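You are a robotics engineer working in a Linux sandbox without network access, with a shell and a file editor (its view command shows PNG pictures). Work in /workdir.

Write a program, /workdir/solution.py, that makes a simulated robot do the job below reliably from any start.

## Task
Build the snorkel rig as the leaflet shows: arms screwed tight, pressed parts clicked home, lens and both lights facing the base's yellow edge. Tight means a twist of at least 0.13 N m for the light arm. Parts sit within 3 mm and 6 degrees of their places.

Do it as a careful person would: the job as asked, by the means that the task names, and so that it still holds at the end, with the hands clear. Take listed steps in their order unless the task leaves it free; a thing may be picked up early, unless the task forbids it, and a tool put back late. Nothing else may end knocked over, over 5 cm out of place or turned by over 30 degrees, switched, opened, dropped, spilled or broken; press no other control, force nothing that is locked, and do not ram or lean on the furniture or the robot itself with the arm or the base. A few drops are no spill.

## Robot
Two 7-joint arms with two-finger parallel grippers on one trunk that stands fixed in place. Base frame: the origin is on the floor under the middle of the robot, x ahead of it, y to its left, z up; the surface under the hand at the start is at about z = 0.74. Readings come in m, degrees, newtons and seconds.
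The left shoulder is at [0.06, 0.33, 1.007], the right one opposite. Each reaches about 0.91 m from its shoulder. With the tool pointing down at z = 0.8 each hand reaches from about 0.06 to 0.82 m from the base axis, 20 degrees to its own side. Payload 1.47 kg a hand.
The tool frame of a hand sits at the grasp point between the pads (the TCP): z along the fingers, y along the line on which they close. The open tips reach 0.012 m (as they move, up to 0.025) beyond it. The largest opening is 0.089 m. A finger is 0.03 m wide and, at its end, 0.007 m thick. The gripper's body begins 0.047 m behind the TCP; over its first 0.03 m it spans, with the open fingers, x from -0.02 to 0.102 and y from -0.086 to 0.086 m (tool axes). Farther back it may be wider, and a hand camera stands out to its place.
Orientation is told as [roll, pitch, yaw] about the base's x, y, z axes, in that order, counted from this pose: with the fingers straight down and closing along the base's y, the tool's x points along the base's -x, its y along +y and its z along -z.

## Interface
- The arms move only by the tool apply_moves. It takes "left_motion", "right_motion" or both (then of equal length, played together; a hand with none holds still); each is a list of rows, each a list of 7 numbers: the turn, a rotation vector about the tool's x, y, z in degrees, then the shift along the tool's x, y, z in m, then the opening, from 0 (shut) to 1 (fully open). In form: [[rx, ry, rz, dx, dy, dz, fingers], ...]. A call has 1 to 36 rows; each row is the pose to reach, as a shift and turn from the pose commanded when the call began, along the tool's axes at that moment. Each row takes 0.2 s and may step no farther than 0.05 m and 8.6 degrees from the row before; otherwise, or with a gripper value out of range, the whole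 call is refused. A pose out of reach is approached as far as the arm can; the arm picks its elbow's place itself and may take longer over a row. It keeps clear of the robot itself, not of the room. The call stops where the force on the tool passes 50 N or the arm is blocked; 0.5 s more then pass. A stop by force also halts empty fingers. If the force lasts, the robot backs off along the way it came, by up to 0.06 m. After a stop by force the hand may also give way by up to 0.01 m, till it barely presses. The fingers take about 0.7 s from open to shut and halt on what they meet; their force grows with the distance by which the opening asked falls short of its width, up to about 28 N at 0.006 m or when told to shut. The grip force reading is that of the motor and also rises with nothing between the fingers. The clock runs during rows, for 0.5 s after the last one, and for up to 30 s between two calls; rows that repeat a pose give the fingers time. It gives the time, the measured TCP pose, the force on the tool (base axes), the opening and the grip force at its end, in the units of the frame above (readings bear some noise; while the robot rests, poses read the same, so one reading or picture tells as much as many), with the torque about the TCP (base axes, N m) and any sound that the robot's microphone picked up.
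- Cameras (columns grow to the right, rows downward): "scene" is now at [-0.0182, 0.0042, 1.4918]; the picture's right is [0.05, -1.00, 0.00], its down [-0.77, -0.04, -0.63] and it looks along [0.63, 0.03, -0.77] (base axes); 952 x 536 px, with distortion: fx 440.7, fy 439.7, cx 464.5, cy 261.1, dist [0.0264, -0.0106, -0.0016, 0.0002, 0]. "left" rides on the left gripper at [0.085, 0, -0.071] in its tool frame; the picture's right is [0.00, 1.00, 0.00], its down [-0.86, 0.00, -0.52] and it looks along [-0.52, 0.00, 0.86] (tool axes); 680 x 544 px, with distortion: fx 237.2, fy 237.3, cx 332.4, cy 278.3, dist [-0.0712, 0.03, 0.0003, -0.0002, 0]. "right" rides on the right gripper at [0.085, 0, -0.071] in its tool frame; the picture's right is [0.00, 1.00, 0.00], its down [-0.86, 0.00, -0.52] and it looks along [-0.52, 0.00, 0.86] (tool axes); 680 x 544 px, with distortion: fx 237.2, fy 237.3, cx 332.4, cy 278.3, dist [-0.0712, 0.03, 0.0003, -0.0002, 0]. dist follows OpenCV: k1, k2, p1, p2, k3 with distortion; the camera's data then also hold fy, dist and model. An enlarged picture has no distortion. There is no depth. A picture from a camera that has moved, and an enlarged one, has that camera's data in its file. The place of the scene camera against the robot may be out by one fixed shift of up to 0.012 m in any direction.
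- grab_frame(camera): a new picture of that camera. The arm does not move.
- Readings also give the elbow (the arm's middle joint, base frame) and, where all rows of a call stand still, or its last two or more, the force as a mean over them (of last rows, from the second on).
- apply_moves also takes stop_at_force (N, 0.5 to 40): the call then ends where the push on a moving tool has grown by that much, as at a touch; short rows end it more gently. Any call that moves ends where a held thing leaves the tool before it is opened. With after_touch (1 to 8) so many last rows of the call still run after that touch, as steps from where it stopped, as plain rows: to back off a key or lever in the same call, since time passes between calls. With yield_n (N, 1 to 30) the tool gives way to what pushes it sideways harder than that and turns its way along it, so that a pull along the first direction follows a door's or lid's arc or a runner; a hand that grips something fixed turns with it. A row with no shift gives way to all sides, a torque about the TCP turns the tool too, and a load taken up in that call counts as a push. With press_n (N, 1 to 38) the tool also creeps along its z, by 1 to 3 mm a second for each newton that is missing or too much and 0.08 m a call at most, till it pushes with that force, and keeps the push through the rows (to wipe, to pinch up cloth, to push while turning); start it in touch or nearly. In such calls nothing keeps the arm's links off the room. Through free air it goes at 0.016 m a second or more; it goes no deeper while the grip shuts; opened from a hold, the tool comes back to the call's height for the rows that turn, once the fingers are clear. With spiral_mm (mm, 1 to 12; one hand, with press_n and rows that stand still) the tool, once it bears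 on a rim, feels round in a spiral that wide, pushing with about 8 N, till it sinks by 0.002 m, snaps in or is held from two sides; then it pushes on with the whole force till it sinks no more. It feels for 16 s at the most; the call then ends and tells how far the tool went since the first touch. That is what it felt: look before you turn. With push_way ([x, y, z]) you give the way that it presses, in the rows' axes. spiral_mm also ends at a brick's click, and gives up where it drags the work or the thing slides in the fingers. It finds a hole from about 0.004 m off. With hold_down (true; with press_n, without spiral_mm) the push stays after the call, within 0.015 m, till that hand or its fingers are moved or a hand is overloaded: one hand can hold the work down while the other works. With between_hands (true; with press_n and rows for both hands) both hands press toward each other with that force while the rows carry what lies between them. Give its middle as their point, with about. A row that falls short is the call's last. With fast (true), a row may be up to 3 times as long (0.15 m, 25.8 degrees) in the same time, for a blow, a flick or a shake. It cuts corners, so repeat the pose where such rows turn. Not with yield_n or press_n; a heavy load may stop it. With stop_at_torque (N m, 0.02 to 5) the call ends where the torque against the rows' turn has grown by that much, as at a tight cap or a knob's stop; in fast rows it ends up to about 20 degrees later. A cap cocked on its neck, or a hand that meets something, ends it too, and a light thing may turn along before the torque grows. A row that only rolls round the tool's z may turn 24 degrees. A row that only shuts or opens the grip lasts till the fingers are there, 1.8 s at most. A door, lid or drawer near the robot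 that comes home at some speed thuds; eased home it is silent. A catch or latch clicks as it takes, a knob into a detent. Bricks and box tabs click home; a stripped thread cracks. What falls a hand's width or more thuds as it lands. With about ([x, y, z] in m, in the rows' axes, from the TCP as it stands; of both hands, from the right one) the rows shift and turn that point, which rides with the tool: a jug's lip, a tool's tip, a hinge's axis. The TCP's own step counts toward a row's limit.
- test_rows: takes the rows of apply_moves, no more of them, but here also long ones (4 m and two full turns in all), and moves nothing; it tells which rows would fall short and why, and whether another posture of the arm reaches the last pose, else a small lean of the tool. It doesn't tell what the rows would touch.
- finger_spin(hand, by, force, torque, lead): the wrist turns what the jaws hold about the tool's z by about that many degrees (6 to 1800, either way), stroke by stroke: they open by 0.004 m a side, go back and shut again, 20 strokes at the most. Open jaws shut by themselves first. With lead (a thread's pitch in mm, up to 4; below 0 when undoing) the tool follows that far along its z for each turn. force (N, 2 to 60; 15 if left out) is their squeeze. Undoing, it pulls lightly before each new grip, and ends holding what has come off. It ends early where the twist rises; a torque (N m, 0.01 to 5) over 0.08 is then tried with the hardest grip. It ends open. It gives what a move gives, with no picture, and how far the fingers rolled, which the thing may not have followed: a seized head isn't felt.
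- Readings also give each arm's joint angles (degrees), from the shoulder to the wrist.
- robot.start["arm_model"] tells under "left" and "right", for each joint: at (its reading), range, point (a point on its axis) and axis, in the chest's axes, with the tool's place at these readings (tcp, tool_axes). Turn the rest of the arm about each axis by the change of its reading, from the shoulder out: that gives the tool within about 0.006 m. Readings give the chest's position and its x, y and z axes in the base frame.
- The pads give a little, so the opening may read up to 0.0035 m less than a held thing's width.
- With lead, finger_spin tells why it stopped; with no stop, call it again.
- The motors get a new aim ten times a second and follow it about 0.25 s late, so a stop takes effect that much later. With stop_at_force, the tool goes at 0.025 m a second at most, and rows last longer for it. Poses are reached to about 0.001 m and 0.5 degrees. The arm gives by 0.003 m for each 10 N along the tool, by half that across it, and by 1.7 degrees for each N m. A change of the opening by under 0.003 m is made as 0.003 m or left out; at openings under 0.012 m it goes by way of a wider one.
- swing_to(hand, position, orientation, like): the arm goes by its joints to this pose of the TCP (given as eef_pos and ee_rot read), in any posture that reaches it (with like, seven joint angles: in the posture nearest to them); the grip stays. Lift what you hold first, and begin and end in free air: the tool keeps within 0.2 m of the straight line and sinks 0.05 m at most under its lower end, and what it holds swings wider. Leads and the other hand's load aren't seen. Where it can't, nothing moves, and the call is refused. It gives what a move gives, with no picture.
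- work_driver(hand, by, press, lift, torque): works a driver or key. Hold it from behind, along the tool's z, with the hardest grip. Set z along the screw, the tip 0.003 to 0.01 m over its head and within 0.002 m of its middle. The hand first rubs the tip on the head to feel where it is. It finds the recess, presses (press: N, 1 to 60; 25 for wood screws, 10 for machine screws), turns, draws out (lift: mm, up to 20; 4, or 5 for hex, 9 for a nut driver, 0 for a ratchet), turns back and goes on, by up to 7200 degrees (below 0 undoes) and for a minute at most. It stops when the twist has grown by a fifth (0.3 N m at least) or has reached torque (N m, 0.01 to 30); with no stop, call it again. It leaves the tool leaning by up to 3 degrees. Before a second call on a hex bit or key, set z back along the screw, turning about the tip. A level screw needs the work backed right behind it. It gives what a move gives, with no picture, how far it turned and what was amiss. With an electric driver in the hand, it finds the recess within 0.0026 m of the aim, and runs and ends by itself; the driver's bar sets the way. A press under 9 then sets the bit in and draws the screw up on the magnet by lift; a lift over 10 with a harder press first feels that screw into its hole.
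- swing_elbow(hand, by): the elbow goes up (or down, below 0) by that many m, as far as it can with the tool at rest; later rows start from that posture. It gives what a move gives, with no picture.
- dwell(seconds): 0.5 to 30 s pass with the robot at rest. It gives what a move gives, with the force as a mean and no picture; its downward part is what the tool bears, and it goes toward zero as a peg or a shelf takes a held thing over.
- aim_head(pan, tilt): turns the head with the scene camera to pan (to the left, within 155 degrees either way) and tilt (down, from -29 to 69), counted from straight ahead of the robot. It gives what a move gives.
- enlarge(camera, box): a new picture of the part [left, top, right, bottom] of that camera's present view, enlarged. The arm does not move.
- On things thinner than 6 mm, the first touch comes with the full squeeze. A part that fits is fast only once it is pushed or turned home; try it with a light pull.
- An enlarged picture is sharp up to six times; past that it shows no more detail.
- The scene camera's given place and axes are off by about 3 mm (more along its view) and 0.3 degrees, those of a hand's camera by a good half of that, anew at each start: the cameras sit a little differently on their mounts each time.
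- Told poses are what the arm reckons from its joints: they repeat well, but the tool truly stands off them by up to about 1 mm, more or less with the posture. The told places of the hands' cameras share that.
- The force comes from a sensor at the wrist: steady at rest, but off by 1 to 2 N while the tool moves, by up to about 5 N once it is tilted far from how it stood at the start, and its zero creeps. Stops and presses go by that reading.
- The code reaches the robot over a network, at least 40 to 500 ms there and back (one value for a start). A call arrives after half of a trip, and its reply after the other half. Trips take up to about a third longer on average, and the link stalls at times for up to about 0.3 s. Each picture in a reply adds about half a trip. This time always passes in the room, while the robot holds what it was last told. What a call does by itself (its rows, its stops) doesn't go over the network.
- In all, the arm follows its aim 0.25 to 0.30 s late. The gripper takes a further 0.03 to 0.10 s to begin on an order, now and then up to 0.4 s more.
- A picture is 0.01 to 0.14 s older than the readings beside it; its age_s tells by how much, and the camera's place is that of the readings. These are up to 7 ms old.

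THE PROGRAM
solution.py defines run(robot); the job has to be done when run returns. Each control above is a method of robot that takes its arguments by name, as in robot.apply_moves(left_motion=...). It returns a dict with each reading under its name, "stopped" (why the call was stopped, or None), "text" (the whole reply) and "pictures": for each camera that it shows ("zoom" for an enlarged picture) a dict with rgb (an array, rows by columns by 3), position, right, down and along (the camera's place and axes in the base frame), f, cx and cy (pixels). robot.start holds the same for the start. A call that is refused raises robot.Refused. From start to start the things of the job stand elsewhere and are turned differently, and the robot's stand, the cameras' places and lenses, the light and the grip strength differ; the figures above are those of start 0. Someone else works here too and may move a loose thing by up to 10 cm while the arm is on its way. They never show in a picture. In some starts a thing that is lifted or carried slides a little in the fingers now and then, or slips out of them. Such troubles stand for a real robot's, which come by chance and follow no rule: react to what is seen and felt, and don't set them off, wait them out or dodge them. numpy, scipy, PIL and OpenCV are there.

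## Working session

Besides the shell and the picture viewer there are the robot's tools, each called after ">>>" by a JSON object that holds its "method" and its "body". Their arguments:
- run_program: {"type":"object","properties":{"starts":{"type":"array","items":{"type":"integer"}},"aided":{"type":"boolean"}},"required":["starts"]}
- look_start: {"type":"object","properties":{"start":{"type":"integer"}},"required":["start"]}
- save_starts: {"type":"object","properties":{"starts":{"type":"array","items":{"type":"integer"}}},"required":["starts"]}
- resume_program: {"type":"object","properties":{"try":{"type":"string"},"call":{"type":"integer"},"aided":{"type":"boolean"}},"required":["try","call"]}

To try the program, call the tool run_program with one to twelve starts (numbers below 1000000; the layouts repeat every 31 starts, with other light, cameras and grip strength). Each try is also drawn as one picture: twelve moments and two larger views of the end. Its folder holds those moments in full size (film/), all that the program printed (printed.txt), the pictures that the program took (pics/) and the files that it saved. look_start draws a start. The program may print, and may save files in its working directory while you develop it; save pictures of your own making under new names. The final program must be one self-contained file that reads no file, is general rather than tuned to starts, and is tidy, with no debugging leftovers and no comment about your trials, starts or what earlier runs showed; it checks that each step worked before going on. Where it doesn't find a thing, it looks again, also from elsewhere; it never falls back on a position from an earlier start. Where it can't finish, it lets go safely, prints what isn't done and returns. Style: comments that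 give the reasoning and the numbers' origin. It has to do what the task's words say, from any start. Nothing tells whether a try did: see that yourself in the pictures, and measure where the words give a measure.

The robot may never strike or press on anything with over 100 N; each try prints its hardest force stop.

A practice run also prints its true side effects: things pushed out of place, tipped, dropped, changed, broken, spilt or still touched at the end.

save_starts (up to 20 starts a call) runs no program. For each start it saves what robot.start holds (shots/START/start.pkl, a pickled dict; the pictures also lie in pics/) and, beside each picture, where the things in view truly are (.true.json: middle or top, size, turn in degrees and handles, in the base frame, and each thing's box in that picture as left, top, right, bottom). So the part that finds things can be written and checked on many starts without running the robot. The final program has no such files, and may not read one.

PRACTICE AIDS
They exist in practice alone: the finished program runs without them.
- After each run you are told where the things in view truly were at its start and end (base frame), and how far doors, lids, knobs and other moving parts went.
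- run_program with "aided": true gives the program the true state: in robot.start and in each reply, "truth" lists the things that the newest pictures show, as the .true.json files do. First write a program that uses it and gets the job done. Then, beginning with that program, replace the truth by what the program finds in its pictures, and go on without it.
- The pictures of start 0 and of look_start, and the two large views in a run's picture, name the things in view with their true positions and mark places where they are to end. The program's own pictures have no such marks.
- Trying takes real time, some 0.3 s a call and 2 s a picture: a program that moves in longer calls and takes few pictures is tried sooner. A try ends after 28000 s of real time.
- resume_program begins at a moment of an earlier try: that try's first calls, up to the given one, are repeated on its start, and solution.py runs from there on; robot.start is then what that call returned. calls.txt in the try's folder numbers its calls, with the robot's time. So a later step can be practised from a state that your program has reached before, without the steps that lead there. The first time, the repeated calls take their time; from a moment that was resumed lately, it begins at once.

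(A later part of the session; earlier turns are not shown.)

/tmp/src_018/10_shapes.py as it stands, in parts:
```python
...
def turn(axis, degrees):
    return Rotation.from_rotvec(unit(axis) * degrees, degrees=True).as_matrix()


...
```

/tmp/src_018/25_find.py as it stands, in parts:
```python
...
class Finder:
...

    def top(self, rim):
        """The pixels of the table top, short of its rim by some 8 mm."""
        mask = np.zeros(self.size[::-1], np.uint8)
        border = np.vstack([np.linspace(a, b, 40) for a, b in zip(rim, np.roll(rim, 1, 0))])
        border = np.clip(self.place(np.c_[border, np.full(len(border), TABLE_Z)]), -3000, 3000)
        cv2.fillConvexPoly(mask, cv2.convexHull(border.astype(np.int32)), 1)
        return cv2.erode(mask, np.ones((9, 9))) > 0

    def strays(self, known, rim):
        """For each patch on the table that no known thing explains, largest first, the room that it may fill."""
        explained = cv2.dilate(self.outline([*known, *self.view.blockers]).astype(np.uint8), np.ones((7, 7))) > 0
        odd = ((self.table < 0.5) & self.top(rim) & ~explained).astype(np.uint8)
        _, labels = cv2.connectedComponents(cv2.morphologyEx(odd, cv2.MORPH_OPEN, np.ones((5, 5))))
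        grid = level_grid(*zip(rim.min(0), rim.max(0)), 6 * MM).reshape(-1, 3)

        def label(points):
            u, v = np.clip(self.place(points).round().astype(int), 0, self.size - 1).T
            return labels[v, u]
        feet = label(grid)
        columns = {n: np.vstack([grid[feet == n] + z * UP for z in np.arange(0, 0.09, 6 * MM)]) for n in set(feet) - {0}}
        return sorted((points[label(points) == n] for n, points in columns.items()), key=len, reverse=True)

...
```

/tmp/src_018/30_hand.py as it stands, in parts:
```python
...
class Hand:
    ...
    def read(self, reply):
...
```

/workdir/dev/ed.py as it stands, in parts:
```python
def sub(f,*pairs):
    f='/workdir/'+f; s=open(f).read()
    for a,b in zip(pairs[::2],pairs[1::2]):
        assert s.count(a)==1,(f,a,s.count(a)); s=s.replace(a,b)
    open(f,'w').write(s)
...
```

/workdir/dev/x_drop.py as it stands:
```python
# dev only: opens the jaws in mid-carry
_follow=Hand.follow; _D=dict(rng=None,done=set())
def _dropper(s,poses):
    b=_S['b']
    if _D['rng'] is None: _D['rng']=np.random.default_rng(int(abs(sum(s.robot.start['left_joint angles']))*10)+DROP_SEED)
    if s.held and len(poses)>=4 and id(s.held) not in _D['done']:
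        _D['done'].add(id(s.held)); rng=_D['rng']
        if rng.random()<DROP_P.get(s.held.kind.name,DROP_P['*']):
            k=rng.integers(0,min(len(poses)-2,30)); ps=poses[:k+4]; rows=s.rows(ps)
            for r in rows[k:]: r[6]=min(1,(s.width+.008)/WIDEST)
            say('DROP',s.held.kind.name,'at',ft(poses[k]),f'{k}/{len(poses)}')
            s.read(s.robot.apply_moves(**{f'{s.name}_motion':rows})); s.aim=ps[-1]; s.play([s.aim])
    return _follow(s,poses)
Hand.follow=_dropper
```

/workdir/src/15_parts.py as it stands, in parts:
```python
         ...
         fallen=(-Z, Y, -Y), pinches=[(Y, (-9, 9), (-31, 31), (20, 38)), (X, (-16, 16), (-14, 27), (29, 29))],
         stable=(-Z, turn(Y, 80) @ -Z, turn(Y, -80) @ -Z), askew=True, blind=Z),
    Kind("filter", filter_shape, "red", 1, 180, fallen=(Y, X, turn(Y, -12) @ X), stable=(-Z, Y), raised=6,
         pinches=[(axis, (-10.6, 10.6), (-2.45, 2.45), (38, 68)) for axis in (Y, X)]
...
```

```bash
cd /workdir && cat > /tmp/e.py <<'EOF'
exec(open('/workdir/dev/ed.py').read())
sub('src/15_parts.py', "turn(Y, -12) @ X), stable=(-Z, Y), raised=6,", "turn(Y, -12) @ X), raised=6,")
EOF
python3 /tmp/e.py; sed -i 's/def top(self, rim)/def table_top(self, rim)/; s/self\.top(rim)/self.table_top(rim)/' src/25_find.py; grep -rn "\.top(" dev/*.py | head; python3 dev/t_route.py 018_start3 2 filter; python3 dev/t_route.py 018_start12 3; cat src/30_hand.py
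```

```text
filter    [-0. -0. -1.]  2.9s l0d8w5 l0| ;;  2.0s l0d8w5 l0|
filter    [ 0.  1. -0.]  3.4s l50d3w21 l40| l0d8w5 l0| ;;  3.3s l50d3w21 l40| l0d8w5 l0|
filter    [ 1. -0. -0.]  3.3s r40d16w5 r50| l0d8w5 l0| ;; 10.6s l0d16w5 l0| l40d16w5 l50| l0d8w5 l0|
filter    [ 1.  -0.   0.2] 10.0s l2d16w5 l10| l40d16w5 l50| l0d8w5 l0| ;;  7.5s l2d16w5 l10| r40d16w5 r50| l0d8w5 l0|
housing   [-0. -0. -1.]  1.0s r0d6w38 r0| ;;  0.8s r0d6w38 r0|
housing   [ 0.  1. -0.] 12.1s r50d42w42 r40| r40d16w38 r50| l0d6w38 l0| ;; 10.2s r50d42w42 r40| r40d16w38 r50| l0d6w38 l0|
housing   [-0. -1. -0.]  8.0s r40d42w42 r50| l40d16w38 l50| r0d6w38 r0| ;;  6.4s r40d42w42 r50| r40d12w38 r50| r0d6w38 r0|
housing   [ 1. -0. -0.]  3.1s l40d12w38 l50| r0d6w38 r0| ;;  2.3s r40d8w38 r50| r0d6w38 r0|
housing   [-1. -0. -0.]  3.7s l40d12w38 l50| l0d6w38 l0| ;;  2.5s r40d16w38 r50| l0d6w38 l0|
housing   [ 0. -0.  1.]  9.0s r40d3w38 r50| l40d16w38 l50| r0d6w38 r0| ;; 29.0s r0d3w38 r0| l40d3w38 l50| r40d16w38 r50| l0d6w38 l0|
cartridge [-0. -0. -1.]  4.1s l0d12w29 l0| ;;  4.2s r0d12w29 r0|
cartridge [ 1. -0. -0.]  4.4s r50d12w29 r40| r0d12w29 r0| ;; 13.3s l0d8w29 l0| r50d12w29 r40| r0d12w29 r0|
cartridge [ 0.  1. -0.]  4.5s l50d22w12 l40| l0d12w29 l0| ;;  7.7s l0d16w12 l0| r50d22w12 r40| l0d12w29 l0|
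camera    [-0. -0. -1.]  0.5s l0d12w30 l0| ;;  0.5s r0d12w30 r0|
camera    [ 0.  1. -0.]  2.2s l0d22w62 l0| l50d22w62 l40| l0d12w30 l0| ;;  1.1s l50d22w62 l40| l0d12w30 l0|
camera    [-0. -1. -0.]  1.0s r40d22w62 r50| r0d12w30 r0| ;;  2.5s r0d22w62 r0| l50d22w62 l40| l0d12w30 l0|
camera    [ 1. -0. -0.]  0.8s r40d42w30 r50| r0d12w30 r0| ;;  0.9s l40d42w30 l50| l0d12w30 l0|
camera    [-1. -0. -0.]  0.9s r40d42w30 r50| l0d12w30 l0| ;;  0.9s r40d42w30 r50| l0d12w30 l0|
camera    [ 0. -0.  1.]  1.1s r40d42w30 r50| l40d42w30 l50| l0d12w30 l0| ;;  1.0s l40d42w30 l50| r40d42w30 r50| r0d12w30 r0|
lid       [-0. -0. -1.]  0.2s l0d16w45 l0| ;;  0.2s r0d16w45 r0|
lid       [ 0. -0.  1.]  1.4s l40d22w45 l50| r40d22w45 r50| r0d16w45 r0| ;;  1.7s r50d22w45 r40| l40d22w45 l50| l0d16w45 l0|
lid       [ 0.  1. -0.]  1.3s r40d42w25 r50| r40d22w45 r50| r0d16w45 r0| ;;  1.5s r40d42w25 r50| r40d22w45 r50| r0d16w45 r0|
lid       [ 1. -0. -0.]  0.6s r40d22w45 r50| r0d16w45 r0| ;;  1.4s l40d22w45 l50| l0d16w45 l0|
filter    [-0. -0. -1.]  3.6s r0d8w5 r0| ;;  3.6s r0d8w5 r0|
filter    [ 0.  1. -0.]  5.4s l50d3w21 l40| l0d8w5 l0| ;; 32.4s l0d3w21 l0| r50d3w21 r40| l0d8w5 l0|
filter    [ 1. -0. -0.]  4.5s r40d16w5 r50| r0d8w5 r0| ;;  4.8s r40d16w5 r50| r0d8w5 r0|
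filter    [ 1.  -0.   0.2]  4.8s l52d12w5 l50| r0d8w5 r0| ;;  4.4s r52d12w5 r50| r0d8w5 r0|
grip      [-0. -0. -1.]  0.1s r0d42w30 r0| ;;  0.1s l0d42w30 l0|
grip      [ 1. -0. -0.]  0.4s l50d12w30 l40| l0d42w30 l0| ;;  0.5s r50d12w30 r40| r0d42w30 r0|
bar       [-0. -0. -1.]  0.3s r0d6w28 r0| ;;  0.4s r0d6w28 r0|
bar       [ 0.   0.3 -1. ]  8.7s l6d3w10 l10| r0d6w28 r0| ;;  8.2s r16d3w10 r0| l0d6w28 l0|
arm       [-0. -0. -1.]  0.1s r0d42w16 r0| ;;  0.1s l0d42w16 l0|
arm       [ 1.  -0.   0.1]  0.2s l43d6w16 l50| l0d42w16 l0| ;;  0.2s r53d6w16 r40| r0d42w16 r0|
float     [-0. -0. -1.]  5.3s l0d8w46 l0| ;;  2.5s l0d8w46 l0|
float     [ 1. -0. -0.]  6.5s r40d12w46 r50| l0d8w46 l0| ;;  5.8s l40d12w46 l50| l0d8w46 l0|
level     [-0. -0. -1.]  1.1s r0d12w26 r0| ;;  1.3s l0d12w26 l0|
level     [ 1. -0. -0.]  9.8s r55d5w26 r35| r0d12w26 r0| ;;  7.7s l55d5w26 l35| l0d12w26 l0|
level     [ 0. -0.  1.] 17.4s r35d5w26 r55| l55d5w26 l35| l0d12w26 l0| ;; 17.5s l35d5w26 l55| r55d5w26 r35| r0d12w26 r0|
light     [-1.  -0.  -0.2]  0.1s l50d16w62 l30| ;;  0.1s l50d16w62 l30|
light     [ 1.  -0.  -0.2]  0.2s l40d16w62 l40| ;;  0.2s l30d16w62 l50|
light     [-0.8 -0.  -0.6]  1.1s l5d12w62 l50| ;;  0.2s l35d22w62 l20|
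light     [-0. -0. -1.]  0.1s r10d30w62 r10| ;;  0.2s r10d30w62 r10|
light     [ 0.  1. -0.]  0.9s NONE ;;  0.2s r50d16w32 r40|
light     [-0. -1. -0.]  0.1s r50d30w32 r40| ;;  0.8s NONE
# ----------------------------------------------------------------------------------------------
# The hands
# ----------------------------------------------------------------------------------------------

HANGING = np.diag([-1.0, 1.0, -1.0])  # the tool's axes at roll = pitch = yaw = 0
WIDEST = 0.089
MOST_ROWS = 36
HOME_JOINTS = np.array([-140.0, 55, 145, 127, -30, 100, 35])  # elbow up and out, each joint well inside its range
UPPER_ARM = Shape(lambda s: s.rod(95, (-90, 300)), 30.0)  # from the shoulder, as wide as the head sees it
GIVE = np.array([0.15, 0.15, 0.3]) * MM  # for each newton, along the tool's axes, as the robot's description has it
THREAD_LEAD = 1.25  # mm a turn, as on the posts' 8 mm threads
TWIST = 0.19  # N m: safely over the 0.13 asked for, and under what the pads can hold


class Trouble(Exception):
    """A move didn't do what it should; the table is looked over and the step is taken up again."""


def tool_axes(yaw, lean=(0.0, 0.0)):
    """The tool turned by yaw about the vertical, then leaned by a level rotation vector (degrees)."""
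    return Rotation.from_rotvec([*lean, 0], degrees=True).as_matrix() @ turn(UP, yaw) @ HANGING


def yaw_and_lean(T):
    axis = np.cross(-UP, T[:3, 2])
    lean = unit(axis) * np.degrees(np.arctan2(np.linalg.norm(axis), -T[2, 2]))
    return yaw_of(Rotation.from_rotvec(-lean, degrees=True).as_matrix() @ T[:3, :3] @ HANGING), lean[:2]


class Hand:
    """One arm with its gripper: keeps the readings and turns wanted poses into rows."""

    def __init__(self, robot, name):
        self.robot, self.name = robot, name
        self.side = 1 if name == "left" else -1
        self.shoulder = np.array([0.06, 0.33 * self.side, 1.007])
        self.clicked = False
        self.read(robot.start)
        # The commanded pose. The arm follows it more closely than the readings' noise of 0.3 mm.
        self.aim = self.pose
        self.unloaded = self.force
        self.fingers = 1.0
        self.held = self.hold = None  # the thing in the jaws, and its pose in the tool's frame
        self.width = self.firmness = None  # of that grasp
        # Out to its own side, where neither the hand nor the arm hides the table from the head.
        self.home = pose((0.32, 0.53 * self.side, 1.1), tool_axes(180 + 40 * self.side))
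        self.camera = HandCamera(self)

    def read(self, reply):
        def value(key):
            return np.array(reply[f"{self.name}_{key}"], float)
        axes = Rotation.from_euler("xyz", value("ee_rot"), degrees=True).as_matrix() @ HANGING
        self.pose = pose(value("eef_pos"), axes)
        self.force, self.opening, self.joints = value("wrist_force"), float(value("opening")), value("joint angles")
        self.elbow = value("elbow")
        self.clicked |= bool(re.search("snap|click", str(reply.get("heard"))))
        return reply

    def upper_arm(self):
        return UPPER_ARM, pose(self.shoulder, resting(self.shoulder - self.elbow).T)

    def wrist(self, tcp, along, forearm=None):
        """Where the forearm ends: 0.247 m up the tool and 0.076 m aside, by robot.start["arm_model"].

        Aside is toward the side that the forearm comes from, which for a stretched arm is the shoulder's.
        """
        axle = tcp - 0.247 * along
        inward = self.shoulder - axle if forearm is None else forearm
        return axle + 0.076 * unit(inward - along * (inward * along).sum(-1, keepdims=True))

    def wrists(self, T):
        """The places where the wrist may be for a tool pose, since the arm picks its elbow's place itself:
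        raised, and swung to either side. The links of 0.298 and 0.351 m tell how steep the forearm is."""
        straight = self.wrist(T[:3, 3], T[:3, 2])
        span, inward = np.linalg.norm(self.shoulder - straight), unit(self.shoulder - straight)
        steep = np.arccos(min(1.0, (span ** 2 + 0.351 ** 2 - 0.298 ** 2) / (2 * span * 0.351))) + np.radians(13)
        aside, swing = unit(np.cross(inward, UP)), np.radians([[-40], [0], [40]])
        raised = np.cos(swing) * np.cross(aside, inward) + np.sin(swing) * aside
        return np.vstack([straight, self.wrist(T[:3, 3], T[:3, 2], np.cos(steep) * inward + np.sin(steep) * raised)])

    def effort(self, T, slack=0.0, rolls=True):
        """How awkward tool poses are for this arm: about 0 at ease, 1 near a limit, infinite beyond.

        Upper arm and forearm make 0.648 m; the last joint ends with the camera toward the forearm.
        """
        tcp, along, camera = T[..., :3, 3], T[..., :3, 2], T[..., :3, 0]
        arm = self.wrist(tcp, along) - self.shoulder
        stretch, arm = np.linalg.norm(arm, axis=-1), unit(arm)
        bend = (arm * along).sum(-1)
        roll = np.degrees(np.arccos(np.clip((unit(arm - along * bend[..., None]) * camera).sum(-1), -1, 1))) * rolls
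        beyond = (stretch > 0.644 + slack) | (stretch < 0.17 - slack) | (roll > 150)
        return np.where(beyond, np.inf, np.maximum(0, (stretch - 0.54) / 0.09) ** 2 + (roll / 150) ** 4 + 0.1 * roll / 150)

    def bearing(self, position):
        return np.degrees(np.arctan2(position[1] - self.shoulder[1], position[0] - self.shoulder[0]))

    def roll(self, T):
        """The wrist's turn for a pose, 0 with the camera straight away from the shoulder.

        The last joint ends at 175 degrees either way, so no move may take this through 180.
        """
        return wrapped(yaw_and_lean(T)[0] - self.bearing(T[:3, 3]) - 180)

    def present_roll(self):
        roll = self.roll(self.aim)
        return roll - 360 * np.round((roll - self.side * self.joints[6]) / 360)

    def steps(self, poses, metres=0.048, degrees=8.0):
        """Poses a row apart along straight lines from the present aim through these poses."""
        here, roll, out = self.aim, self.present_roll(), []
        for there in poses:
            lean, next_lean = yaw_and_lean(here)[1], yaw_and_lean(there)[1]
            next_roll = self.roll(there)
            if abs(wrapped(next_roll - roll)) < 25 and abs(roll + wrapped(next_roll - roll)) < 205:
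                next_roll = roll + wrapped(next_roll - roll)
            yaw = roll + self.bearing(here[:3, 3]) + 180
            spin = next_roll + self.bearing(there[:3, 3]) + 180 - yaw
            swing = abs(spin) + np.linalg.norm(next_lean - lean)
            n = int(np.ceil(max(distance(here, there) / metres, swing / degrees, 1)))
            out += [pose(here[:3, 3] + (there[:3, 3] - here[:3, 3]) * t, tool_axes(yaw + spin * t, lean + (next_lean - lean) * t))
                    for t in np.arange(1, n + 1) / n]
            here, roll = there, next_roll
        return out

    def rows(self, poses):
        """Rows for these poses. A turn is counted on past 180 degrees, so that it doesn't go back the long way."""
        rows, last = [], np.zeros(3)
        for move in (inverse(self.aim) @ T for T in poses):
            vector = Rotation.from_matrix(move[:3, :3]).as_rotvec(degrees=True)
            last = min(vector, vector - 360 * unit(vector), key=lambda v: np.linalg.norm(v - last))
            rows.append([*map(float, last), *map(float, move[:3, 3]), self.fingers])
        return rows

    def reaches(self, poses):
        """Whether the arm, from its present posture, could follow these poses to within 8 mm and 3 degrees."""
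        poses = poses[::-1][::-(-len(poses) // MOST_ROWS)][::-1]
        text = self.robot.test_rows(**{f"{self.name}_motion": self.rows(poses)})["text"]
        return all(float(metres) < 0.008 and float(degrees) < 3
                   for metres, degrees in re.findall(r"short by ([\d.]+) m and ([\d.]+) degrees", text))

    def play(self, poses, **options):
        """Plays poses as rows; gives why the arm stopped, or None. Jaws that close right up have lost their part."""
        stopped = None
        for i in range(0, len(poses), MOST_ROWS):
            chunk = poses[i:i + MOST_ROWS]
            stopped = self.read(self.robot.apply_moves(**{f"{self.name}_motion": self.rows(chunk)}, **options))["stopped"]
            self.aim = self.pose if stopped else chunk[-1]
            if self.held and self.opening < 0.5 * self.width:
                thing, self.held = self.held, None
                hanging = self.pose @ self.hold
                thing.lose(thing.kind.lying(hanging[:3, :3], *carry(hanging, thing.kind.shape.middle)[:2], TABLE_Z))
                raise Trouble(f"the {thing.kind.name} slipped out of the hand")
            if stopped:
                break
        return stopped

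    def follow(self, poses):
        """Goes through free air by poses a row apart and comes to rest; tells whether it got there.

        An arm that falls short doesn't stop the call, so only the readings tell. One that meets
        something goes two rows back along its way.
        """
        way = [self.aim, *poses]
        for i in range(0, len(poses), MOST_ROWS - 1):
            stretch = poses[i:i + MOST_ROWS - 1]
            for attempt in itertools.count():
                if self.play([*stretch, stretch[-1]]):
                    reached = np.argmin([distance(T, self.aim) + 0.005 * angle_between(T, self.aim) for T in way])
                    self.play(self.steps([way[max(0, reached - 2)]]))
                    return False
                if distance(self.pose, self.aim) < 2 * MM and angle_between(self.pose, self.aim) < 1.5:
                    break
                self.aim = self.pose
                stretch = self.steps(stretch[-1:])
                if attempt == 2 or len(stretch) > 4:
                    return False
        return True

    def move(self, *poses, metres=0.048):
        if not self.follow(self.steps(poses, metres)):
            raise Trouble(f"the {self.name} hand didn't get through")

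    def feel(self, by, metres=0.002, force=4):
        """Shifts straight by a vector till the hand touches something; tells whether it did.

        A stop comes 0.25 s late, so at 2 mm a row a touch of 4 N peaks at some 12 N.
        """
        start, n = self.aim, max(1, int(np.ceil(np.linalg.norm(by) / metres)))
        stopped = self.play([shifted(start, by * t) for t in np.arange(1, n + 1) / n], stop_at_force=force)
        if stopped and "row's line" in stopped:
            self.aim = shifted(start, unit(by) * (unit(by) @ (self.pose - start)[:3, 3]))
        return bool(stopped)

    def grope(self, by, metres):
        """As feel, but a touch counts only if it comes again, since the force reading jitters on the move."""
        goal = self.aim[:3, 3] + by
        for attempt in range(4):
            before = self.aim
            if not self.feel(goal - before[:3, 3], 0.002 if attempt % 2 else metres):
                return False
            if attempt and distance(before, self.aim) < 1.2 * MM:
                break
        return True

    def load(self):
        return self.force - self.unloaded

    def bear(self, push):
        """One step toward pushing straight down with this force.

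        A plain push would also shove sideways by half as much, since the arm gives unevenly.
        """
        axes = self.aim[:3, :3]
        self.play([shifted(self.aim, axes @ (GIVE * ((self.load() - push * UP) @ axes)))] * 2)

    def set_opening(self, width):
        fingers = float(np.clip(width / WIDEST, 0, 1))
        if fingers != self.fingers or abs(width - self.opening) > 3 * MM:
            self.fingers = fingers
            self.play([self.aim])

    def swing_home(self):
        """Goes home by the joints, which also undoes a posture that has drifted toward their limits."""
        angles = Rotation.from_matrix(self.home[:3, :3] @ HANGING).as_euler("xyz", degrees=True)
        with contextlib.suppress(self.robot.Refused):
            self.read(self.robot.swing_to(hand=self.name, position=self.home[:3, 3].tolist(),
                                          orientation=angles.tolist(), like=HOME_JOINTS.tolist()))
            self.aim = self.pose
        if distance(self.aim, self.home) > 0.02:
            self.move(self.home)

    def spin(self, degrees):
        """Turns what the jaws hold on its thread by up to so many degrees; gives whether it came tight, and how far it went."""
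        reply = self.read(self.robot.finger_spin(hand=self.name, by=degrees, lead=np.copysign(THREAD_LEAD, degrees),
                                                 torque=TWIST))
        self.aim = self.pose
        return "torque" in str(reply["stopped"]), reply.get("fingers rolled", 0)
```

```bash
cd /workdir && cat > /tmp/e.py <<'EOF'
exec(open('/workdir/dev/ed.py').read())
sub('src/15_parts.py', "stable=(-Z, turn(Y, 80) @ -Z,", "stable=(-Z, Y, -Y, turn(Y, 80) @ -Z,")
EOF
python3 /tmp/e.py; python3 dev/t_route.py 018_start12 3 light; for r in $(ls runs | tail -42); do echo -n "$r:$(grep -c 'TROUBLE.*slipped' runs/$r/log.txt 2>/dev/null)/$(grep -c 'SLID' runs/$r/log.txt 2>/dev/null)/$(grep -c 'is built' runs/$r/printed.txt) "; done; cat dev/mk
```

```text
light     [-1.  -0.  -0.2]  0.2s l50d16w62 l30| ;;  1.7s l0d22w62 l0| l50d16w62 l30|
light     [ 1.  -0.  -0.2]  0.2s r40d16w62 r40| ;;  0.4s l50d16w62 l30|
light     [-0.8 -0.  -0.6]  0.2s l35d22w62 l20| ;;  0.8s l25d30w62 l30|
light     [-0. -0. -1.]  0.2s l10d30w62 l10| ;;  0.3s l10d30w62 l10|
light     [ 0.  1. -0.]  0.2s r50d22w32 r40| ;;  0.3s r40d22w32 r50|
light     [-0. -1. -0.]  0.7s r0d42w32 r0| l50d30w32 l40| ;;  0.1s l50d30w32 l40|
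007_start0://0 007_start15://0 007_start3://0 007_start4://0 007_start7://0 007_start9://0 008_start13:0/0/0 009_start1:0/0/0 009_start4:0/0/0 010_start1:1/0/0 010_start4:1/0/0 011_start1:0/0/0 012_start1:0/0/0 013_start0:0/9/0 013_start1:2/0/0 013_start2:0/1/0 013_start4:0/4/0 013_start5:0/2/0 013_start6:0/0/0 014_start4:0/3/0 014_start5:0/3/0 015_start0:0/0/0 015_start4:1/4/1 016_start0:0/1/1 016_start1:0/3/1 016_start17:0/1/1 016_start34:0/4/1 016_start38:1/2/1 016_start44:0/0/1 017_start10:0/0/0 017_start11:1/3/0 017_start12:1/2/0 017_start2:0/1/1 017_start3:1/0/0 017_start5:0/0/0 017_start8:1/1/1 017_start9:0/0/1 018_start10:0/0/0 018_start11:0/1/1 018_start12:3/1/1 018_start3:1/0/0 018_start5:0/0/1 #!/bin/bash
cd /workdir && python3 dev/mkexp.py 99 "$@" dev/trace.py && python3 dev/names.py
```

```bash
cd /workdir && echo "DROP_P={'*':0.3}; DROP_SEED=1" > dev/x_p.py && dev/mk dev/x_p.py dev/x_drop.py && tail -5 solution.py && cp -r src /tmp/src_019
```

```text
def run(robot):
    try: _run(_Robot(robot))
    except Exception: say('EXC',_tb.format_exc()); print('EXC',_tb.format_exc()[-200:])
    say('END',f'cpu{_tm.process_time():.0f}')
```

>>> {"method": "run_program", "body": {"starts": [10,3,2,9], "aided": true}}

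```text
start 10: the program ran to its end; ended at 1870 s after 801 calls; force stops 0; side effects: none; picture: runs/019_start10/film.png
truly, at the start (base frame, m): rig base middle [0.466, -0.015, 0.797], turned 58.0 degrees; white dive camera middle [0.531, -0.551, 0.766], turned 124.0 degrees; anti-fog cartridge middle [0.381, -0.405, 0.766], turned -55.0 degrees; dive filter middle [0.674, -0.309, 0.78], turned -86.0 degrees; bridge bar middle [0.686, 0.0, 0.759], turned 77.0 degrees; blue grip middle [0.581, 0.439, 0.782], turned 174.0 degrees; orange float middle [0.677, 0.164, 0.761], turned 55.0 degrees; orange float middle [0.836, 0.202, 0.761], turned -55.0 degrees; blue grip middle [0.662, 0.241, 0.782], turned -71.0 degrees; orange float middle [0.682, -0.449, 0.761], turned 103.0 degrees; orange float middle [0.294, -0.223, 0.761], turned -54.0 degrees; dive housing middle [0.694, -0.186, 0.761], turned 125.0 degrees; housing lid middle [0.477, -0.216, 0.753], turned 58.0 degrees; bubble level middle [0.753, -0.364, 0.748], turned 112.0 degrees; light arm middle [0.546, 0.309, 0.809], turned -108.0 degrees; dive light middle [0.335, 0.241, 0.755], turned -140.0 degrees
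truly, at the end (base frame, m): rig base middle [0.464, -0.022, 0.797], turned 56.0 degrees; white dive camera middle [0.459, -0.028, 0.781], turned 56.0 degrees; anti-fog cartridge middle [0.482, 0.006, 0.781], turned 56.0 degrees; dive filter middle [0.481, -0.043, 0.788], turned 56.0 degrees; bridge bar middle [0.464, -0.022, 0.844], turned 57.0 degrees; blue grip middle [0.519, 0.061, 0.793], turned 104.0 degrees; orange float middle [0.519, 0.061, 0.881], turned 32.0 degrees; orange float middle [0.518, 0.061, 0.923], turned -75.0 degrees; blue grip middle [0.408, -0.105, 0.793], turned -105.0 degrees; orange float middle [0.408, -0.106, 0.923], turned 147.0 degrees; orange float middle [0.408, -0.106, 0.881], turned -37.0 degrees; dive housing middle [0.469, -0.026, 0.772], turned 56.0 degrees; housing lid middle [0.463, -0.022, 0.8], turned 56.0 degrees; bubble level middle [0.464, -0.022, 0.853], turned 139.0 degrees; light arm middle [0.519, 0.061, 0.901], turned -159.0 degrees; dive light middle [0.408, -0.105, 0.97], turned 58.0 degrees
The snorkel rig is built.

start 3: the program ran to its end; ended at 1554 s after 835 calls; force stops 0; side effects: none; picture: runs/019_start3/film.png
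truly, at the start (base frame, m): rig base middle [0.465, 0.172, 0.797], turned 178.0 degrees; white dive camera middle [0.768, -0.225, 0.766], turned -141.0 degrees; anti-fog cartridge middle [0.573, -0.364, 0.766], turned -95.0 degrees; dive filter middle [0.616, -0.247, 0.78], turned -77.0 degrees; bridge bar middle [0.799, 0.028, 0.762], turned -82.0 degrees; blue grip middle [0.613, 0.049, 0.782], turned -116.0 degrees; orange float middle [0.923, 0.396, 0.761], turned 18.0 degrees; orange float middle [0.734, 0.235, 0.761], turned 117.0 degrees; blue grip middle [0.429, 0.333, 0.782], turned -86.0 degrees; orange float middle [0.706, -0.337, 0.761], turned -88.0 degrees; orange float middle [0.472, -0.332, 0.761], turned -28.0 degrees; dive housing middle [0.445, 0.006, 0.761], turned -9.0 degrees; housing lid middle [0.605, -0.085, 0.753], turned 78.0 degrees; bubble level middle [0.7, -0.067, 0.748], turned -37.0 degrees; light arm middle [0.738, 0.511, 0.809], turned -66.0 degrees; dive light middle [0.676, 0.394, 0.767], turned -146.0 degrees
truly, at the end (base frame, m): rig base middle [0.465, 0.174, 0.797], turned 177.0 degrees; white dive camera middle [0.473, 0.173, 0.781], turned 177.0 degrees; anti-fog cartridge middle [0.432, 0.175, 0.781], turned 177.0 degrees; dive filter middle [0.474, 0.199, 0.788], turned -4.0 degrees; bridge bar middle [0.465, 0.173, 0.844], turned 177.0 degrees; blue grip middle [0.565, 0.168, 0.793], turned -104.0 degrees; orange float middle [0.565, 0.167, 0.923], turned -11.0 degrees; orange float middle [0.564, 0.167, 0.881], turned 108.0 degrees; blue grip middle [0.365, 0.179, 0.793], turned -119.0 degrees; orange float middle [0.365, 0.179, 0.923], turned 9.0 degrees; orange float middle [0.365, 0.178, 0.881], turned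 29.0 degrees; dive housing middle [0.465, 0.18, 0.772], turned 177.0 degrees; housing lid middle [0.465, 0.173, 0.8], turned -3.0 degrees; bubble level middle [0.465, 0.173, 0.853], turned 4.0 degrees; light arm middle [0.365, 0.179, 0.901], turned -131.0 degrees; dive light middle [0.365, 0.179, 0.97], turned 176.0 degrees
The snorkel rig is built.

start 2: the program ran to its end; ended at 370 s after 150 calls; force stops 0; side effects: none; picture: runs/019_start2/film.png
truly, at the start (base frame, m): rig base middle [0.61, 0.059, 0.797], turned -87.0 degrees; white dive camera middle [0.671, -0.442, 0.766], turned 94.0 degrees; anti-fog cartridge middle [0.58, -0.29, 0.766], turned -45.0 degrees; dive filter middle [0.665, -0.278, 0.78], turned -86.0 degrees; bridge bar middle [0.762, 0.098, 0.762], turned -81.0 degrees; blue grip middle [0.528, 0.16, 0.782], turned 73.0 degrees; orange float middle [0.363, 0.316, 0.761], turned 164.0 degrees; orange float middle [0.629, 0.246, 0.761], turned -58.0 degrees; blue grip middle [0.402, 0.236, 0.782], turned 48.0 degrees; orange float middle [0.888, -0.221, 0.761], turned 178.0 degrees; orange float middle [0.718, -0.12, 0.761], turned -144.0 degrees; dive housing middle [0.476, -0.032, 0.761], turned 55.0 degrees; housing lid middle [0.394, -0.17, 0.753], turned -170.0 degrees; bubble level middle [0.547, -0.143, 0.748], turned -45.0 degrees; light arm middle [0.691, 0.454, 0.809], turned -84.0 degrees; dive light middle [0.59, 0.529, 0.755], turned -126.0 degrees
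truly, at the end (base frame, m): rig base middle [0.61, 0.059, 0.797], turned -87.0 degrees; white dive camera middle [0.4, 0.1, 0.771], turned -30.0 degrees; anti-fog cartridge middle [0.613, 0.026, 0.781], turned 94.0 degrees; dive filter middle [0.665, -0.278, 0.78], turned -86.0 degrees; bridge bar middle [0.762, 0.098, 0.762], turned -81.0 degrees; blue grip middle [0.528, 0.16, 0.782], turned 73.0 degrees; orange float middle [0.363, 0.316, 0.761], turned 164.0 degrees; orange float middle [0.629, 0.246, 0.761], turned -58.0 degrees; blue grip middle [0.402, 0.236, 0.782], turned 48.0 degrees; orange float middle [0.888, -0.221, 0.761], turned 178.0 degrees; orange float middle [0.718, -0.12, 0.761], turned -144.0 degrees; dive housing middle [0.604, 0.058, 0.772], turned -87.0 degrees; housing lid middle [0.394, -0.17, 0.753], turned -170.0 degrees; bubble level middle [0.547, -0.143, 0.748], turned -45.0 degrees; light arm middle [0.691, 0.454, 0.809], turned -84.0 degrees; dive light middle [0.59, 0.529, 0.755], turned -126.0 degrees
Stopped: no grasp takes the camera home. Not mounted: camera, lid, filter, grip, grip, bar, arm, arm, float, float, float, float, level, light, light

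start 9: the program ran to its end; ended at 1626 s after 781 calls; force stops 0; side effects: none; picture: runs/019_start9/film.png
truly, at the start (base frame, m): rig base middle [0.52, -0.24, 0.797], turned 172.0 degrees; white dive camera middle [0.699, -0.377, 0.766], turned -68.0 degrees; anti-fog cartridge middle [0.544, -0.481, 0.766], turned -64.0 degrees; dive filter middle [0.608, -0.421, 0.78], turned -79.0 degrees; bridge bar middle [0.681, -0.08, 0.752], turned -166.0 degrees; blue grip middle [0.389, 0.123, 0.782], turned 6.0 degrees; orange float middle [0.807, 0.265, 0.761], turned 0.0 degrees; orange float middle [0.706, 0.162, 0.761], turned -6.0 degrees; blue grip middle [0.646, 0.102, 0.782], turned -67.0 degrees; orange float middle [0.888, -0.468, 0.761], turned -171.0 degrees; orange float middle [0.655, -0.562, 0.761], turned -162.0 degrees; dive housing middle [0.479, -0.393, 0.761], turned -78.0 degrees; housing lid middle [0.494, -0.055, 0.753], turned -128.0 degrees; bubble level middle [0.476, -0.586, 0.748], turned 131.0 degrees; light arm middle [0.724, 0.343, 0.809], turned -94.0 degrees; dive light middle [0.62, 0.408, 0.76], turned 165.0 degrees
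truly, at the end (base frame, m): rig base middle [0.52, -0.24, 0.797], turned 172.0 degrees; white dive camera middle [0.528, -0.242, 0.781], turned 172.0 degrees; anti-fog cartridge middle [0.487, -0.237, 0.781], turned 171.0 degrees; dive filter middle [0.532, -0.216, 0.788], turned 171.0 degrees; bridge bar middle [0.52, -0.241, 0.844], turned 172.0 degrees; blue grip middle [0.421, -0.227, 0.793], turned -33.0 degrees; orange float middle [0.421, -0.227, 0.923], turned -53.0 degrees; orange float middle [0.421, -0.227, 0.881], turned -44.0 degrees; blue grip middle [0.619, -0.255, 0.793], turned -91.0 degrees; orange float middle [0.619, -0.255, 0.923], turned -149.0 degrees; orange float middle [0.619, -0.255, 0.881], turned -141.0 degrees; dive housing middle [0.521, -0.234, 0.772], turned 172.0 degrees; housing lid middle [0.52, -0.241, 0.8], turned 172.0 degrees; bubble level middle [0.52, -0.241, 0.853], turned -152.0 degrees; light arm middle [0.421, -0.227, 0.901], turned -179.0 degrees; dive light middle [0.421, -0.227, 0.97], turned 172.0 degrees
The snorkel rig is built.
```

```bash
cd /workdir && sed -i 's/TROUBLE|STUCK/DROP|TROUBLE|STUCK/; s/|NEAR|/|/' dev/nt && dev/nt 019_start10 019_start3 019_start9 | grep -v SPIRAL | cut -c1-200; grep -h "set up" runs/019*/log.txt | cut -c1-200
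```

```text
## 019_start10
24c14 SEEK far 25s #1
68c19 == housing [0 0 11]
97c32 DROP housing at [636 -148 864]y-70l[0 0] 2/12
108c34 NOGO r [446 -45 837]y-122l[0 0] 10s q[-32 56 79 102 -58 75 -26] at [556 -85 864]y-92l[0 0] the housing slipped out of the hand
108c34 TROUBLE the housing slipped out of the hand
108c34 == housing [0 0 11]
112c40 SEEK far 4s housing:0.72 [655.2 -171.6 740.1]y118.8l0.1 err[-2.1 -1.5 0.1]y-0t0/0 #5
348c153 == filter [-8 -26.6 14.4]
381c171 SLID hold filter w4.8 d[-0.1 0.1 3.6]r[-0.2 0 -0.6] [0.8 0.84] err[-1.9 -1.8 -5.3]y1t0/0 #34
494c226 == grip [100 0 11]
517c239 DROP grip at [555 221 961]y165l[0 0] 8/12
521c240 apply l [538.3 91 941.8] F[0.7, 0.1, 0.8] Tz0.03 w38.0 {'heard': 'thud'}
522c241 NOGO l [538 90 941]y146l[0 0] 6s q[-36 62 96 100 -61 90 31] at [538 90 942]y146l[0 0] the grip slipped out of the hand
522c241 TROUBLE the grip slipped out of the hand
522c241 == grip [100 0 11]
526c247 SEEK far 0s grip:0.88 [639.1 207.6 757.5]y-16.3l91.7 err[-2 0 1.3]t90/92 #53
674c317 == bar [0 0 95.5]
708c331 LOW inspect bar r d[1.2 -1.3 0 ]r[1.2 2.5 -1.4] 0.52 n3 err[-0.8 0.1 -2.3]y-0t5/5 #72
722c335 DROP bar at [541 -41 870]y-117l[7 -3] 3/6
726c337 NOGO r [468 -60 900]y-124l[8 -6] 4s q[-42 84 106 122 -81 91 24] at [469 -60 900]y-123l[8 -6] the bar slipped out of the hand
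726c337 TROUBLE the bar slipped out of the hand
726c337 == bar [0 0 95.5]
730c343 SEEK far 2s bar:0.84 [560.3 -33.1 744 ]y69.1l3.5 err[-5.2 -2.2 4.5]y1t0/3 #73
880c396 == arm [-100 0 104]
903c409 DROP arm at [477 117 977]y174l[0 0] 5/12
906c410 apply l [430.4 -4.6 966.7] F[0.9, 0.6, 0.3] Tz0.02 w23.5 {'heard': 'thud'}
908c411 NOGO l [383 -128 961]y132l[0 0] 5s q[-31 33 87 108 -35 73 40] at [430 -5 967]y153l[0 0] the arm slipped out of the hand
908c411 TROUBLE the arm slipped out of the hand
908c411 == arm [-100 0 104]
912c417 SEEK far 1s arm:0.64 [387.2 139.3 761.5]y83.3l97.7 #89
1256c510 == float [-100 0 120]
1290c525 DROP float at [293 -223 975]y-150l[0 0] 2/8
1294c526 apply r [360.7 -181.2 1029.4] F[0.9, -0.5, -0.7] Tz-0.01 w53.6 {'heard': 'thud'}
1295c527 NOGO r [425 -138 1035]y-153l[0 0] 5s q[-81 53 131 130 -37 91 36] at [360 -181 1029]y-152l[0 0] the float slipped out of the hand
1295c527 TROUBLE the float slipped out of the hand
1295c527 == float [-100 0 120]
1298c533 SEEK far 0s float:0.85 [360.7 -218 740 ]y-0.0l0.1 err[-3.3 -2.1 0 ]t0/0 #114
1367c561 == float [100 0 120]
1394c574 DROP float at [606 111 1052]y158l[0 0] 6/10
1399c575 apply l [498.5 32.3 1035 ] F[0.5, -0.2, 0.2] Tz0.01 w54.4 {'heard': 'thud'}
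1401c576 NOGO l [499 32 1035]y147l[0 0] 8s q[-26 27 76 92 -27 82 19] at [497 31 1035]y147l[0 0] the float slipped out of the hand
1401c576 TROUBLE the float slipped out of the hand
1401c576 == float [100 0 120]
1405c582 SEEK far 0s float:0.92 [623.2 120.4 740 ]y-0.0l0.1 err[-0.8 -0.6 0 ]t0/0 #125
1473c610 == float [-100 0 162]
1496c623 DROP float at [501 -231 953]y-166l[0 0] 6/10
1500c624 apply r [425.2 -138.1 1013.2] F[0.6, -0.7, -0.9] Tz0.0 w54.4 {'heard': 'thud'}
1501c625 NOGO r [424 -138 1014]y-153l[0 0] 5s q[-58 57 116 118 -49 94 42] at [425 -138 1013]y-153l[0 0] the float slipped out of the hand
1501c625 TROUBLE the float slipped out of the hand
1501c625 == float [-100 0 162]
1504c631 SEEK far 0s float:0.88 [519.9 -240.7 740 ]y-0.0l0.1 err[-2.1 -2.7 0 ]t0/0 #136
1614c681 == level [0 0 104]
1746c745 == light [100 0 207.5]
1870c801 END cpu357
## 019_start3
20c14 SEEK far 24s #1
58c19 == housing [0 0 11]
83c31 DROP housing at [444 93 846]y-85l[1 1] 10/26
88c33 NOGO r [437 197 836]y178l[0 -10] 5s q[-1 54 69 95 -54 70 7] at [443 116 851]y-106l[0 -1] the housing slipped out of the hand
88c33 TROUBLE the housing slipped out of the hand
88c33 == housing [0 0 11]
93c39 SEEK far 2s housing:0.63 [443.5 79.5 740.1]y-85.6l0.1 err[-7 -3 0]y-1t0/0 #5
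147c74 == cartridge [33.2 0 14.8]
175c93 SLID hold cartridge w28.9 d[-0.7 0 3.7]r[0.1 2.1 0 ] [0.7 0.85] err[-0.4 -0.6 1.8]y-1t0/2 #17
180c98 SLID hold cartridge w28.9 d[0.1 -0.1 4 ]r[-0.2 0 0.6] [0.75 0.82] err[-0.4 0.3 -2.2]y-1t2/0 #20
275c158 == lid [0 0 47.2]
328c194 LOW second look [0.8 0.95 0.89] #43
463c274 == bar [0 0 95.5]
502c288 LOW inspect bar l d[0 -0.6 -0.6]r[1.3 -1.6 0 ] 0.6 n3 err[-1.7 1 -1.1]y-0t0/2 #66
518c293 DROP bar at [649 -18 816]y152l[-8 -20] 6/19
527c295 NOGO l [400 -98 801]y90l[-30 0] 10s q[-12 51 55 101 -61 38 27] at [588 -39 813]y136l[-13 -15] the bar slipped out of the hand
527c295 TROUBLE the bar slipped out of the hand
527c295 == bar [0 0 95.5]
531c301 SEEK far 1s bar:0.85 [672.6 -12 746.4]y73.0l5.0 err[-5.1 -3.2 6.9]y2t0/5 #67
591c330 == arm [-100 0 104]
613c348 DROP arm at [480 106 952]y152l[-9 -15] 11/18
617c349 apply l [397.1 3.2 950.9] F[0.9, 0.1, 0.2] Tz-0.04 w23.5 {'heard': 'thud'}
618c350 NOGO l [396 4 842]y135l[-14 -14] 5s q[-57 40 109 135 -55 50 38] at [397 3 950]y135l[-14 -14] the arm slipped out of the hand
618c350 TROUBLE the arm slipped out of the hand
618c350 == arm [-100 0 104]
622c356 SEEK far 1s arm:0.75 [487.6 97.8 753.6]y94.6l92.4 #80
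674c387 LOW inspect arm l [401.1 -98.7 740.4]y-45.0l0.3 d[0.4 1.6 1.2]r[0.1 -0.1 0 ] 0.54 n2 #87
681c390 LOW inspect arm l d[-0.1 -0.2 1.2]r[0.4 0 -0.2] 0.61 n3 #88
705c402 STUCK
712c407 TROUBLE the arm is caught
821c431 == arm [100 0 104]
840c445 LOW inspect arm l d[0 0 0.1]r[0 0 0] 0.61 n3 err[-1.5 0.7 0.2]t0/0 #99
1029c510 == float [-100 0 162]
1057c528 DROP float at [797 300 992]y171l[-6 -38] 6/23
1062c529 apply l [696.1 203.7 992.2] F[0.3, -0.4, 0.1] Tz0.01 w54.4 {'heard': 'thud'}
1064c530 NOGO l [391 -91 802]y135l[-28 -28] 7s q[-57 44 81 107 -68 38 34] at [696 204 992]y162l[-11 -35] the float slipped out of the hand
1064c530 TROUBLE the float slipped out of the hand
1064c530 == float [-100 0 162]
1068c537 SEEK far 0s float:0.89 [822 310.4 740 ]y-0.0l0.1 err[9 4.4 0 ]t0/0 #120
1115c565 == float [100 0 162]
1135c582 DROP float at [610 -184 873]y-163l[0 0] 3/13
1139c584 NOGO r [393 160 1013]y-123l[0 0] 4s q[-30 81 106 98 -79 105 41] at [537 -70 921]y-150l[0 0] the float slipped out of the hand
1139c584 TROUBLE the float slipped out of the hand
1139c584 == float [100 0 162]
1142c590 SEEK far 0s float:0.89 [611.7 -184.6 763 ]y112.9l89.1 err[-1.5 -7.3 0.3]t90/89 #132
1268c670 == light [-100 0 207.5]
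1297c685 DROP light at [568 291 997]y-67l[-25 -16] 4/25
1300c686 apply l [559.4 273.4 1000.5] F[0.2, 0.1, 0.3] Tz-0.04 w70.4 {'heard': 'thud'}
1302c687 NOGO l [517 170 1018]y176l[-3 -50] 5s q[-98 37 106 129 -24 40 114] at [560 273 1000]y-85l[-22 -21] the light slipped out of the hand
1302c687 TROUBLE the light slipped out of the hand
1302c687 == light [-100 0 207.5]
1305c693 SEEK far 1s light:0.80 [634 325.5 747.2]y74.4l45.5 #153
1472c788 == light [100 0 207.5]
1476c794 SEEK far 1s light:0.87 [368 -67.4 748 ]y90.1l51.2 moved16 err[-12.3 -5.1 7.2]t80/51 #175
1554c835 END cpu342
## 019_start9
23c14 SEEK far 19s #1
106c47 == cartridge [33.2 0 14.8]
126c59 DROP cartridge at [507 -386 873]y139l[0 0] 3/8
130c61 NOGO r [459 -257 879]y171l[0 0] 4s q[-82 56 100 132 -58 74 66] at [471 -289 878]y163l[0 0] the cartridge slipped out of the hand
130c61 TROUBLE the cartridge slipped out of the hand
130c61 == cartridge [33.2 0 14.8]
132c67 SEEK far 0s cartridge:0.95 [599 -353.2 746.9]y-33.9l90.8 err[-0.1 -2.4 0.6]t90/91 #11
262c136 == camera [-8 0 14.8]
283c149 DROP camera at [676 -366 871]y-83l[0 0] 2/17
287c151 NOGO r [522 -279 879]y171l[0 0] 4s q[-55 82 99 91 -82 99 -37] at [644 -347 872]y-106l[0 0] the camera slipped out of the hand
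287c151 TROUBLE the camera slipped out of the hand
287c151 == camera [-8 0 14.8]
291c157 SEEK far 1s camera:0.73 [684.8 -374.7 740 ]y-81.8l0.1 err[1.1 -3.7 0.2]y-1t0/0 #30
343c184 == lid [0 0 47.2]
364c197 DROP lid at [493 -238 876]y178l[0 0] 8/11
369c199 NOGO r [492 -264 858]y171l[0 0] 5s q[-71 70 98 127 -69 84 65] at [492 -264 858]y171l[0 0] the lid slipped out of the hand
369c199 TROUBLE the lid slipped out of the hand
369c199 == lid [0 0 47.2]
372c205 SEEK far 0s lid:0.72 [506.3 -148.3 740.1]y147.4l0.1 err[1.4 -0.3 0 ]t180/0 #41
504c277 == filter [-8 -26.6 14.4]
524c290 DROP filter at [569 -290 925]y140l[0 0] 6/11
527c291 apply r [545.3 -209.1 917.5] F[-0.3, 0.4, 0.0] Tz-0.01 w12.8 {'heard': 'thud'}
529c292 NOGO r [538 -182 915]y171l[0 0] 5s q[-57 49 90 111 -51 76 66] at [545 -209 917]y164l[0 0] the filter slipped out of the hand
529c292 TROUBLE the filter slipped out of the hand
529c292 == filter [-8 -26.6 14.4]
532c298 SEEK far 1s filter:0.89 [561 -330.6 757.4]y-1.2l84.4 err[-6.6 1.6 9.7]t79/84 #60
1012c492 == arm [100 0 104]
1038c509 DROP arm at [591 107 975]y159l[0 0] 8/18
1043c510 apply l [526.2 -11.3 970.1] F[0.7, 0.2, -0.2] Tz0.03 w23.5 {'heard': 'thud'}
1044c511 NOGO l [393 -248 961]y127l[0 0] 6s q[-17 55 87 86 -55 90 36] at [525 -12 970]y148l[0 0] the arm slipped out of the hand
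1044c511 TROUBLE the arm slipped out of the hand
1044c511 == arm [100 0 104]
1049c518 SEEK far 0s arm:0.77 [594.8 126.1 752 ]y-0.0l0.1 err[-6.3 -0.9 12.1]t0/0 #110
1379c643 == level [0 0 104]
1400c657 DROP level at [481 -428 872]y173l[0 0] 3/11
1406c659 NOGO r [488 -227 902]y-158l[0 0] 6s q[-82 59 105 126 -57 82 36] at [486 -308 922]y-170l[0 0] the level slipped out of the hand
1406c659 TROUBLE the level slipped out of the hand
1406c659 == level [0 0 104]
1408c665 SEEK far 0s level:0.87 [467.1 -501.4 740 ]y-0.0l0.0 err[-0.9 -3.4 0.3]t0/0 #145
1548c740 == light [100 0 207.5]
1587c763 LOW mouth arm d[0.6 -0.2 0 ]r[0 0 0] met0.42 #166
1626c781 END cpu288
[68s c19] set up  met0.59 base[-1.  -1.2 -0.  float[ 0.4 -4.4  0.  float[-3.5 -1.7  0.  float[-0.2 -0.   0.  float[2.3 0.3 0.  grip[-1.1  0.6  0.3 grip[-0.   0.4  0.3 lid[-1.6 -1.9 -0.1 cartridge[-3.1
[63s c20] set up  met0.59 base[ 0.4 -0.2 -0.1 float[-3.   5.7  0.1 float[0.6 4.8 0.  float[ 0.7 -0.1  0.  float[ 3.1 -1.2  0.  grip[-2.4  4.2  0.3 grip[-1.   3.8  0.3 lid[-2.  -1.4 -0.1 cartridge[-0.6
[58s c19] set up  met0.61 base[-0.3 -0.1  0.  float[-4.6 -9.   0.  float[  0.4 -10.3   0.  float[4.5 1.7 0.  float[12.2  7.1  0.  grip[-2.9  4.   0.3 grip[-0.5 -2.4  0.3 lid[-1.2 -5.1 -0.1 cartridge[ 
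[57s c19] set up  met0.72 base[ 1.3 -1.6  0.2 float[5.4 1.  0.  float[-1.  -4.7  0.  float[6.9 1.7 0.  float[ 1.1 -5.4  0.  grip[2.3 2.5 0.4 grip[4.1 0.5 0.3 lid[ 1.8  0.7 -0.1 cartridge[-1.3 -3.5  0.
```

```bash
cd /workdir && W=220 dev/lg 019_start2 | sed -n '/== camera/,$p' | head -50
```

```text
231c99 ===== camera [-8 0 14.8] cpu105
236c101 ROUTE camera 1.3s r50(1.8)d42w30 r40(1.0)d42w30 l40(1.0)d42w30 l50(1.4)d42w30 l0(0.7)d12w30 l0(0.8)d12w30
243c104 go r [660 -384 821]y92l[-49 -9] 7s 
243c105 inspect camera r [669.6 -443.4 792.5]y-86.4l179.9 d[-1.8 2.9 -0.7]r[-0.7 5.8 -1.5] 0.85 n1 err[-1.7 -1.4 0.3]y180t0/180 #20
243c105 ROUTE camera 2.5s r40(1.5)d16w30 r50(1.9)d16w30 l40(1.0)d42w30 l50(1.4)d42w30 l0(0.7)d12w30 l0(0.8)d12w30
247c107 go r [665 -374 850]y94l[-40 -2] 4s 
247c108 inspect camera r [670.1 -443.6 791 ]y-86.2l179.8 d[0.4 -0.2 -1.5]r[0 0 0.2] 0.82 n2 err[-1.3 -1.6 -1.2]y180t0/180 #21
251c111 inspect camera r d[-0.1 0.7 1.6]r[-0.8 -0.1 0.3] 0.86 n3 err[-1.4 -0.9 0.4]y-180t0/179 #22
255c114 ROUTE camera held 1.2s r50(1.9)d16w30 l40(1.0)d42w30 l50(1.4)d42w30 l0(0.7)d12w30 l0(0.8)d12w30
266c118 SHORT r [301 158 827]y-38l[-26 -42] for [288 178 827]y-30l[-25 -43] [-76 -42 151 96 -29 68 -47]
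266c118 NOGO r [288 178 827]y-30l[-25 -43] 11s q[-76 -42 151 96 -29 68 -47] at [301 158 827]y-38l[-26 -42] 
266c118 ROUTE camera held 1.5s r50(1.9)d16w30 l40(1.1)d42w30 l50(1.4)d42w30 l0(0.7)d12w30 l0(0.8)d12w30
269c120 go r [368 118 827]y-30l[-25 -43] 3s 
269c121 hold camera w30.1 d[0 0 0]r[0 0 0] [0 0.2] err[0 0 0]t91/90 the camera can't be made out in the hand #23
278c128 LOW inspect camera r d[-1.5 9.4 2.1]r[0.3 -0.4 16.8] 0.35 n1 err[-1.5 9.4 2.1]t90/90 #24
278c128 TROUBLE the camera isn't where it was
278c128 ===== camera [-8 0 14.8] cpu126
298c135 SEEK far 5s camera:0.76 [861.9 -159.6 771.6]y92.1l89.1 #25
298c135 STUDY camera
310c138 go r [744 -160 874]y131l[0 0] 12s 
310c139 inspect camera r [903.9 -170.7 797 ]y-12.7l130.4 d[35.3 -2.1 7.9]r[20.8 42.4 13.7] 0.74 n1 #26
310c139 ROUTE camera 2.9s NONE
310c139 TROUBLE no grasp takes the camera home
310c139 ===== camera [-8 0 14.8] cpu155
336c141 STUDY camera
336c141 ROUTE camera 2.7s NONE
336c141 TROUBLE no grasp takes the camera home
336c141 ===== camera [-8 0 14.8] cpu159
336c142 STUDY camera
336c142 ROUTE camera 2.8s NONE
336c142 TROUBLE no grasp takes the camera home
336c142 ===== camera [-8 0 14.8] cpu162
336c143 STUDY camera
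336c143 ROUTE camera 2.8s NONE
336c143 TROUBLE no grasp takes the camera home
336c143 ===== camera [-8 0 14.8] cpu166
336c144 STUDY camera
336c144 ROUTE camera 2.8s NONE
336c144 TROUBLE no grasp takes the camera home
336c144 ===== camera [-8 0 14.8] cpu170
336c145 STUDY camera
336c145 ROUTE camera 2.7s NONE
336c145 TROUBLE no grasp takes the camera home
336c145 ===== camera [-8 0 14.8] cpu174
336c146 STUDY camera
336c146 ROUTE camera 2.7s NONE
336c146 TROUBLE no grasp takes the camera home
336c146 ===== camera [-8 0 14.8] cpu177
336c147 STUDY camera
336c147 ROUTE camera 2.6s NONE
```

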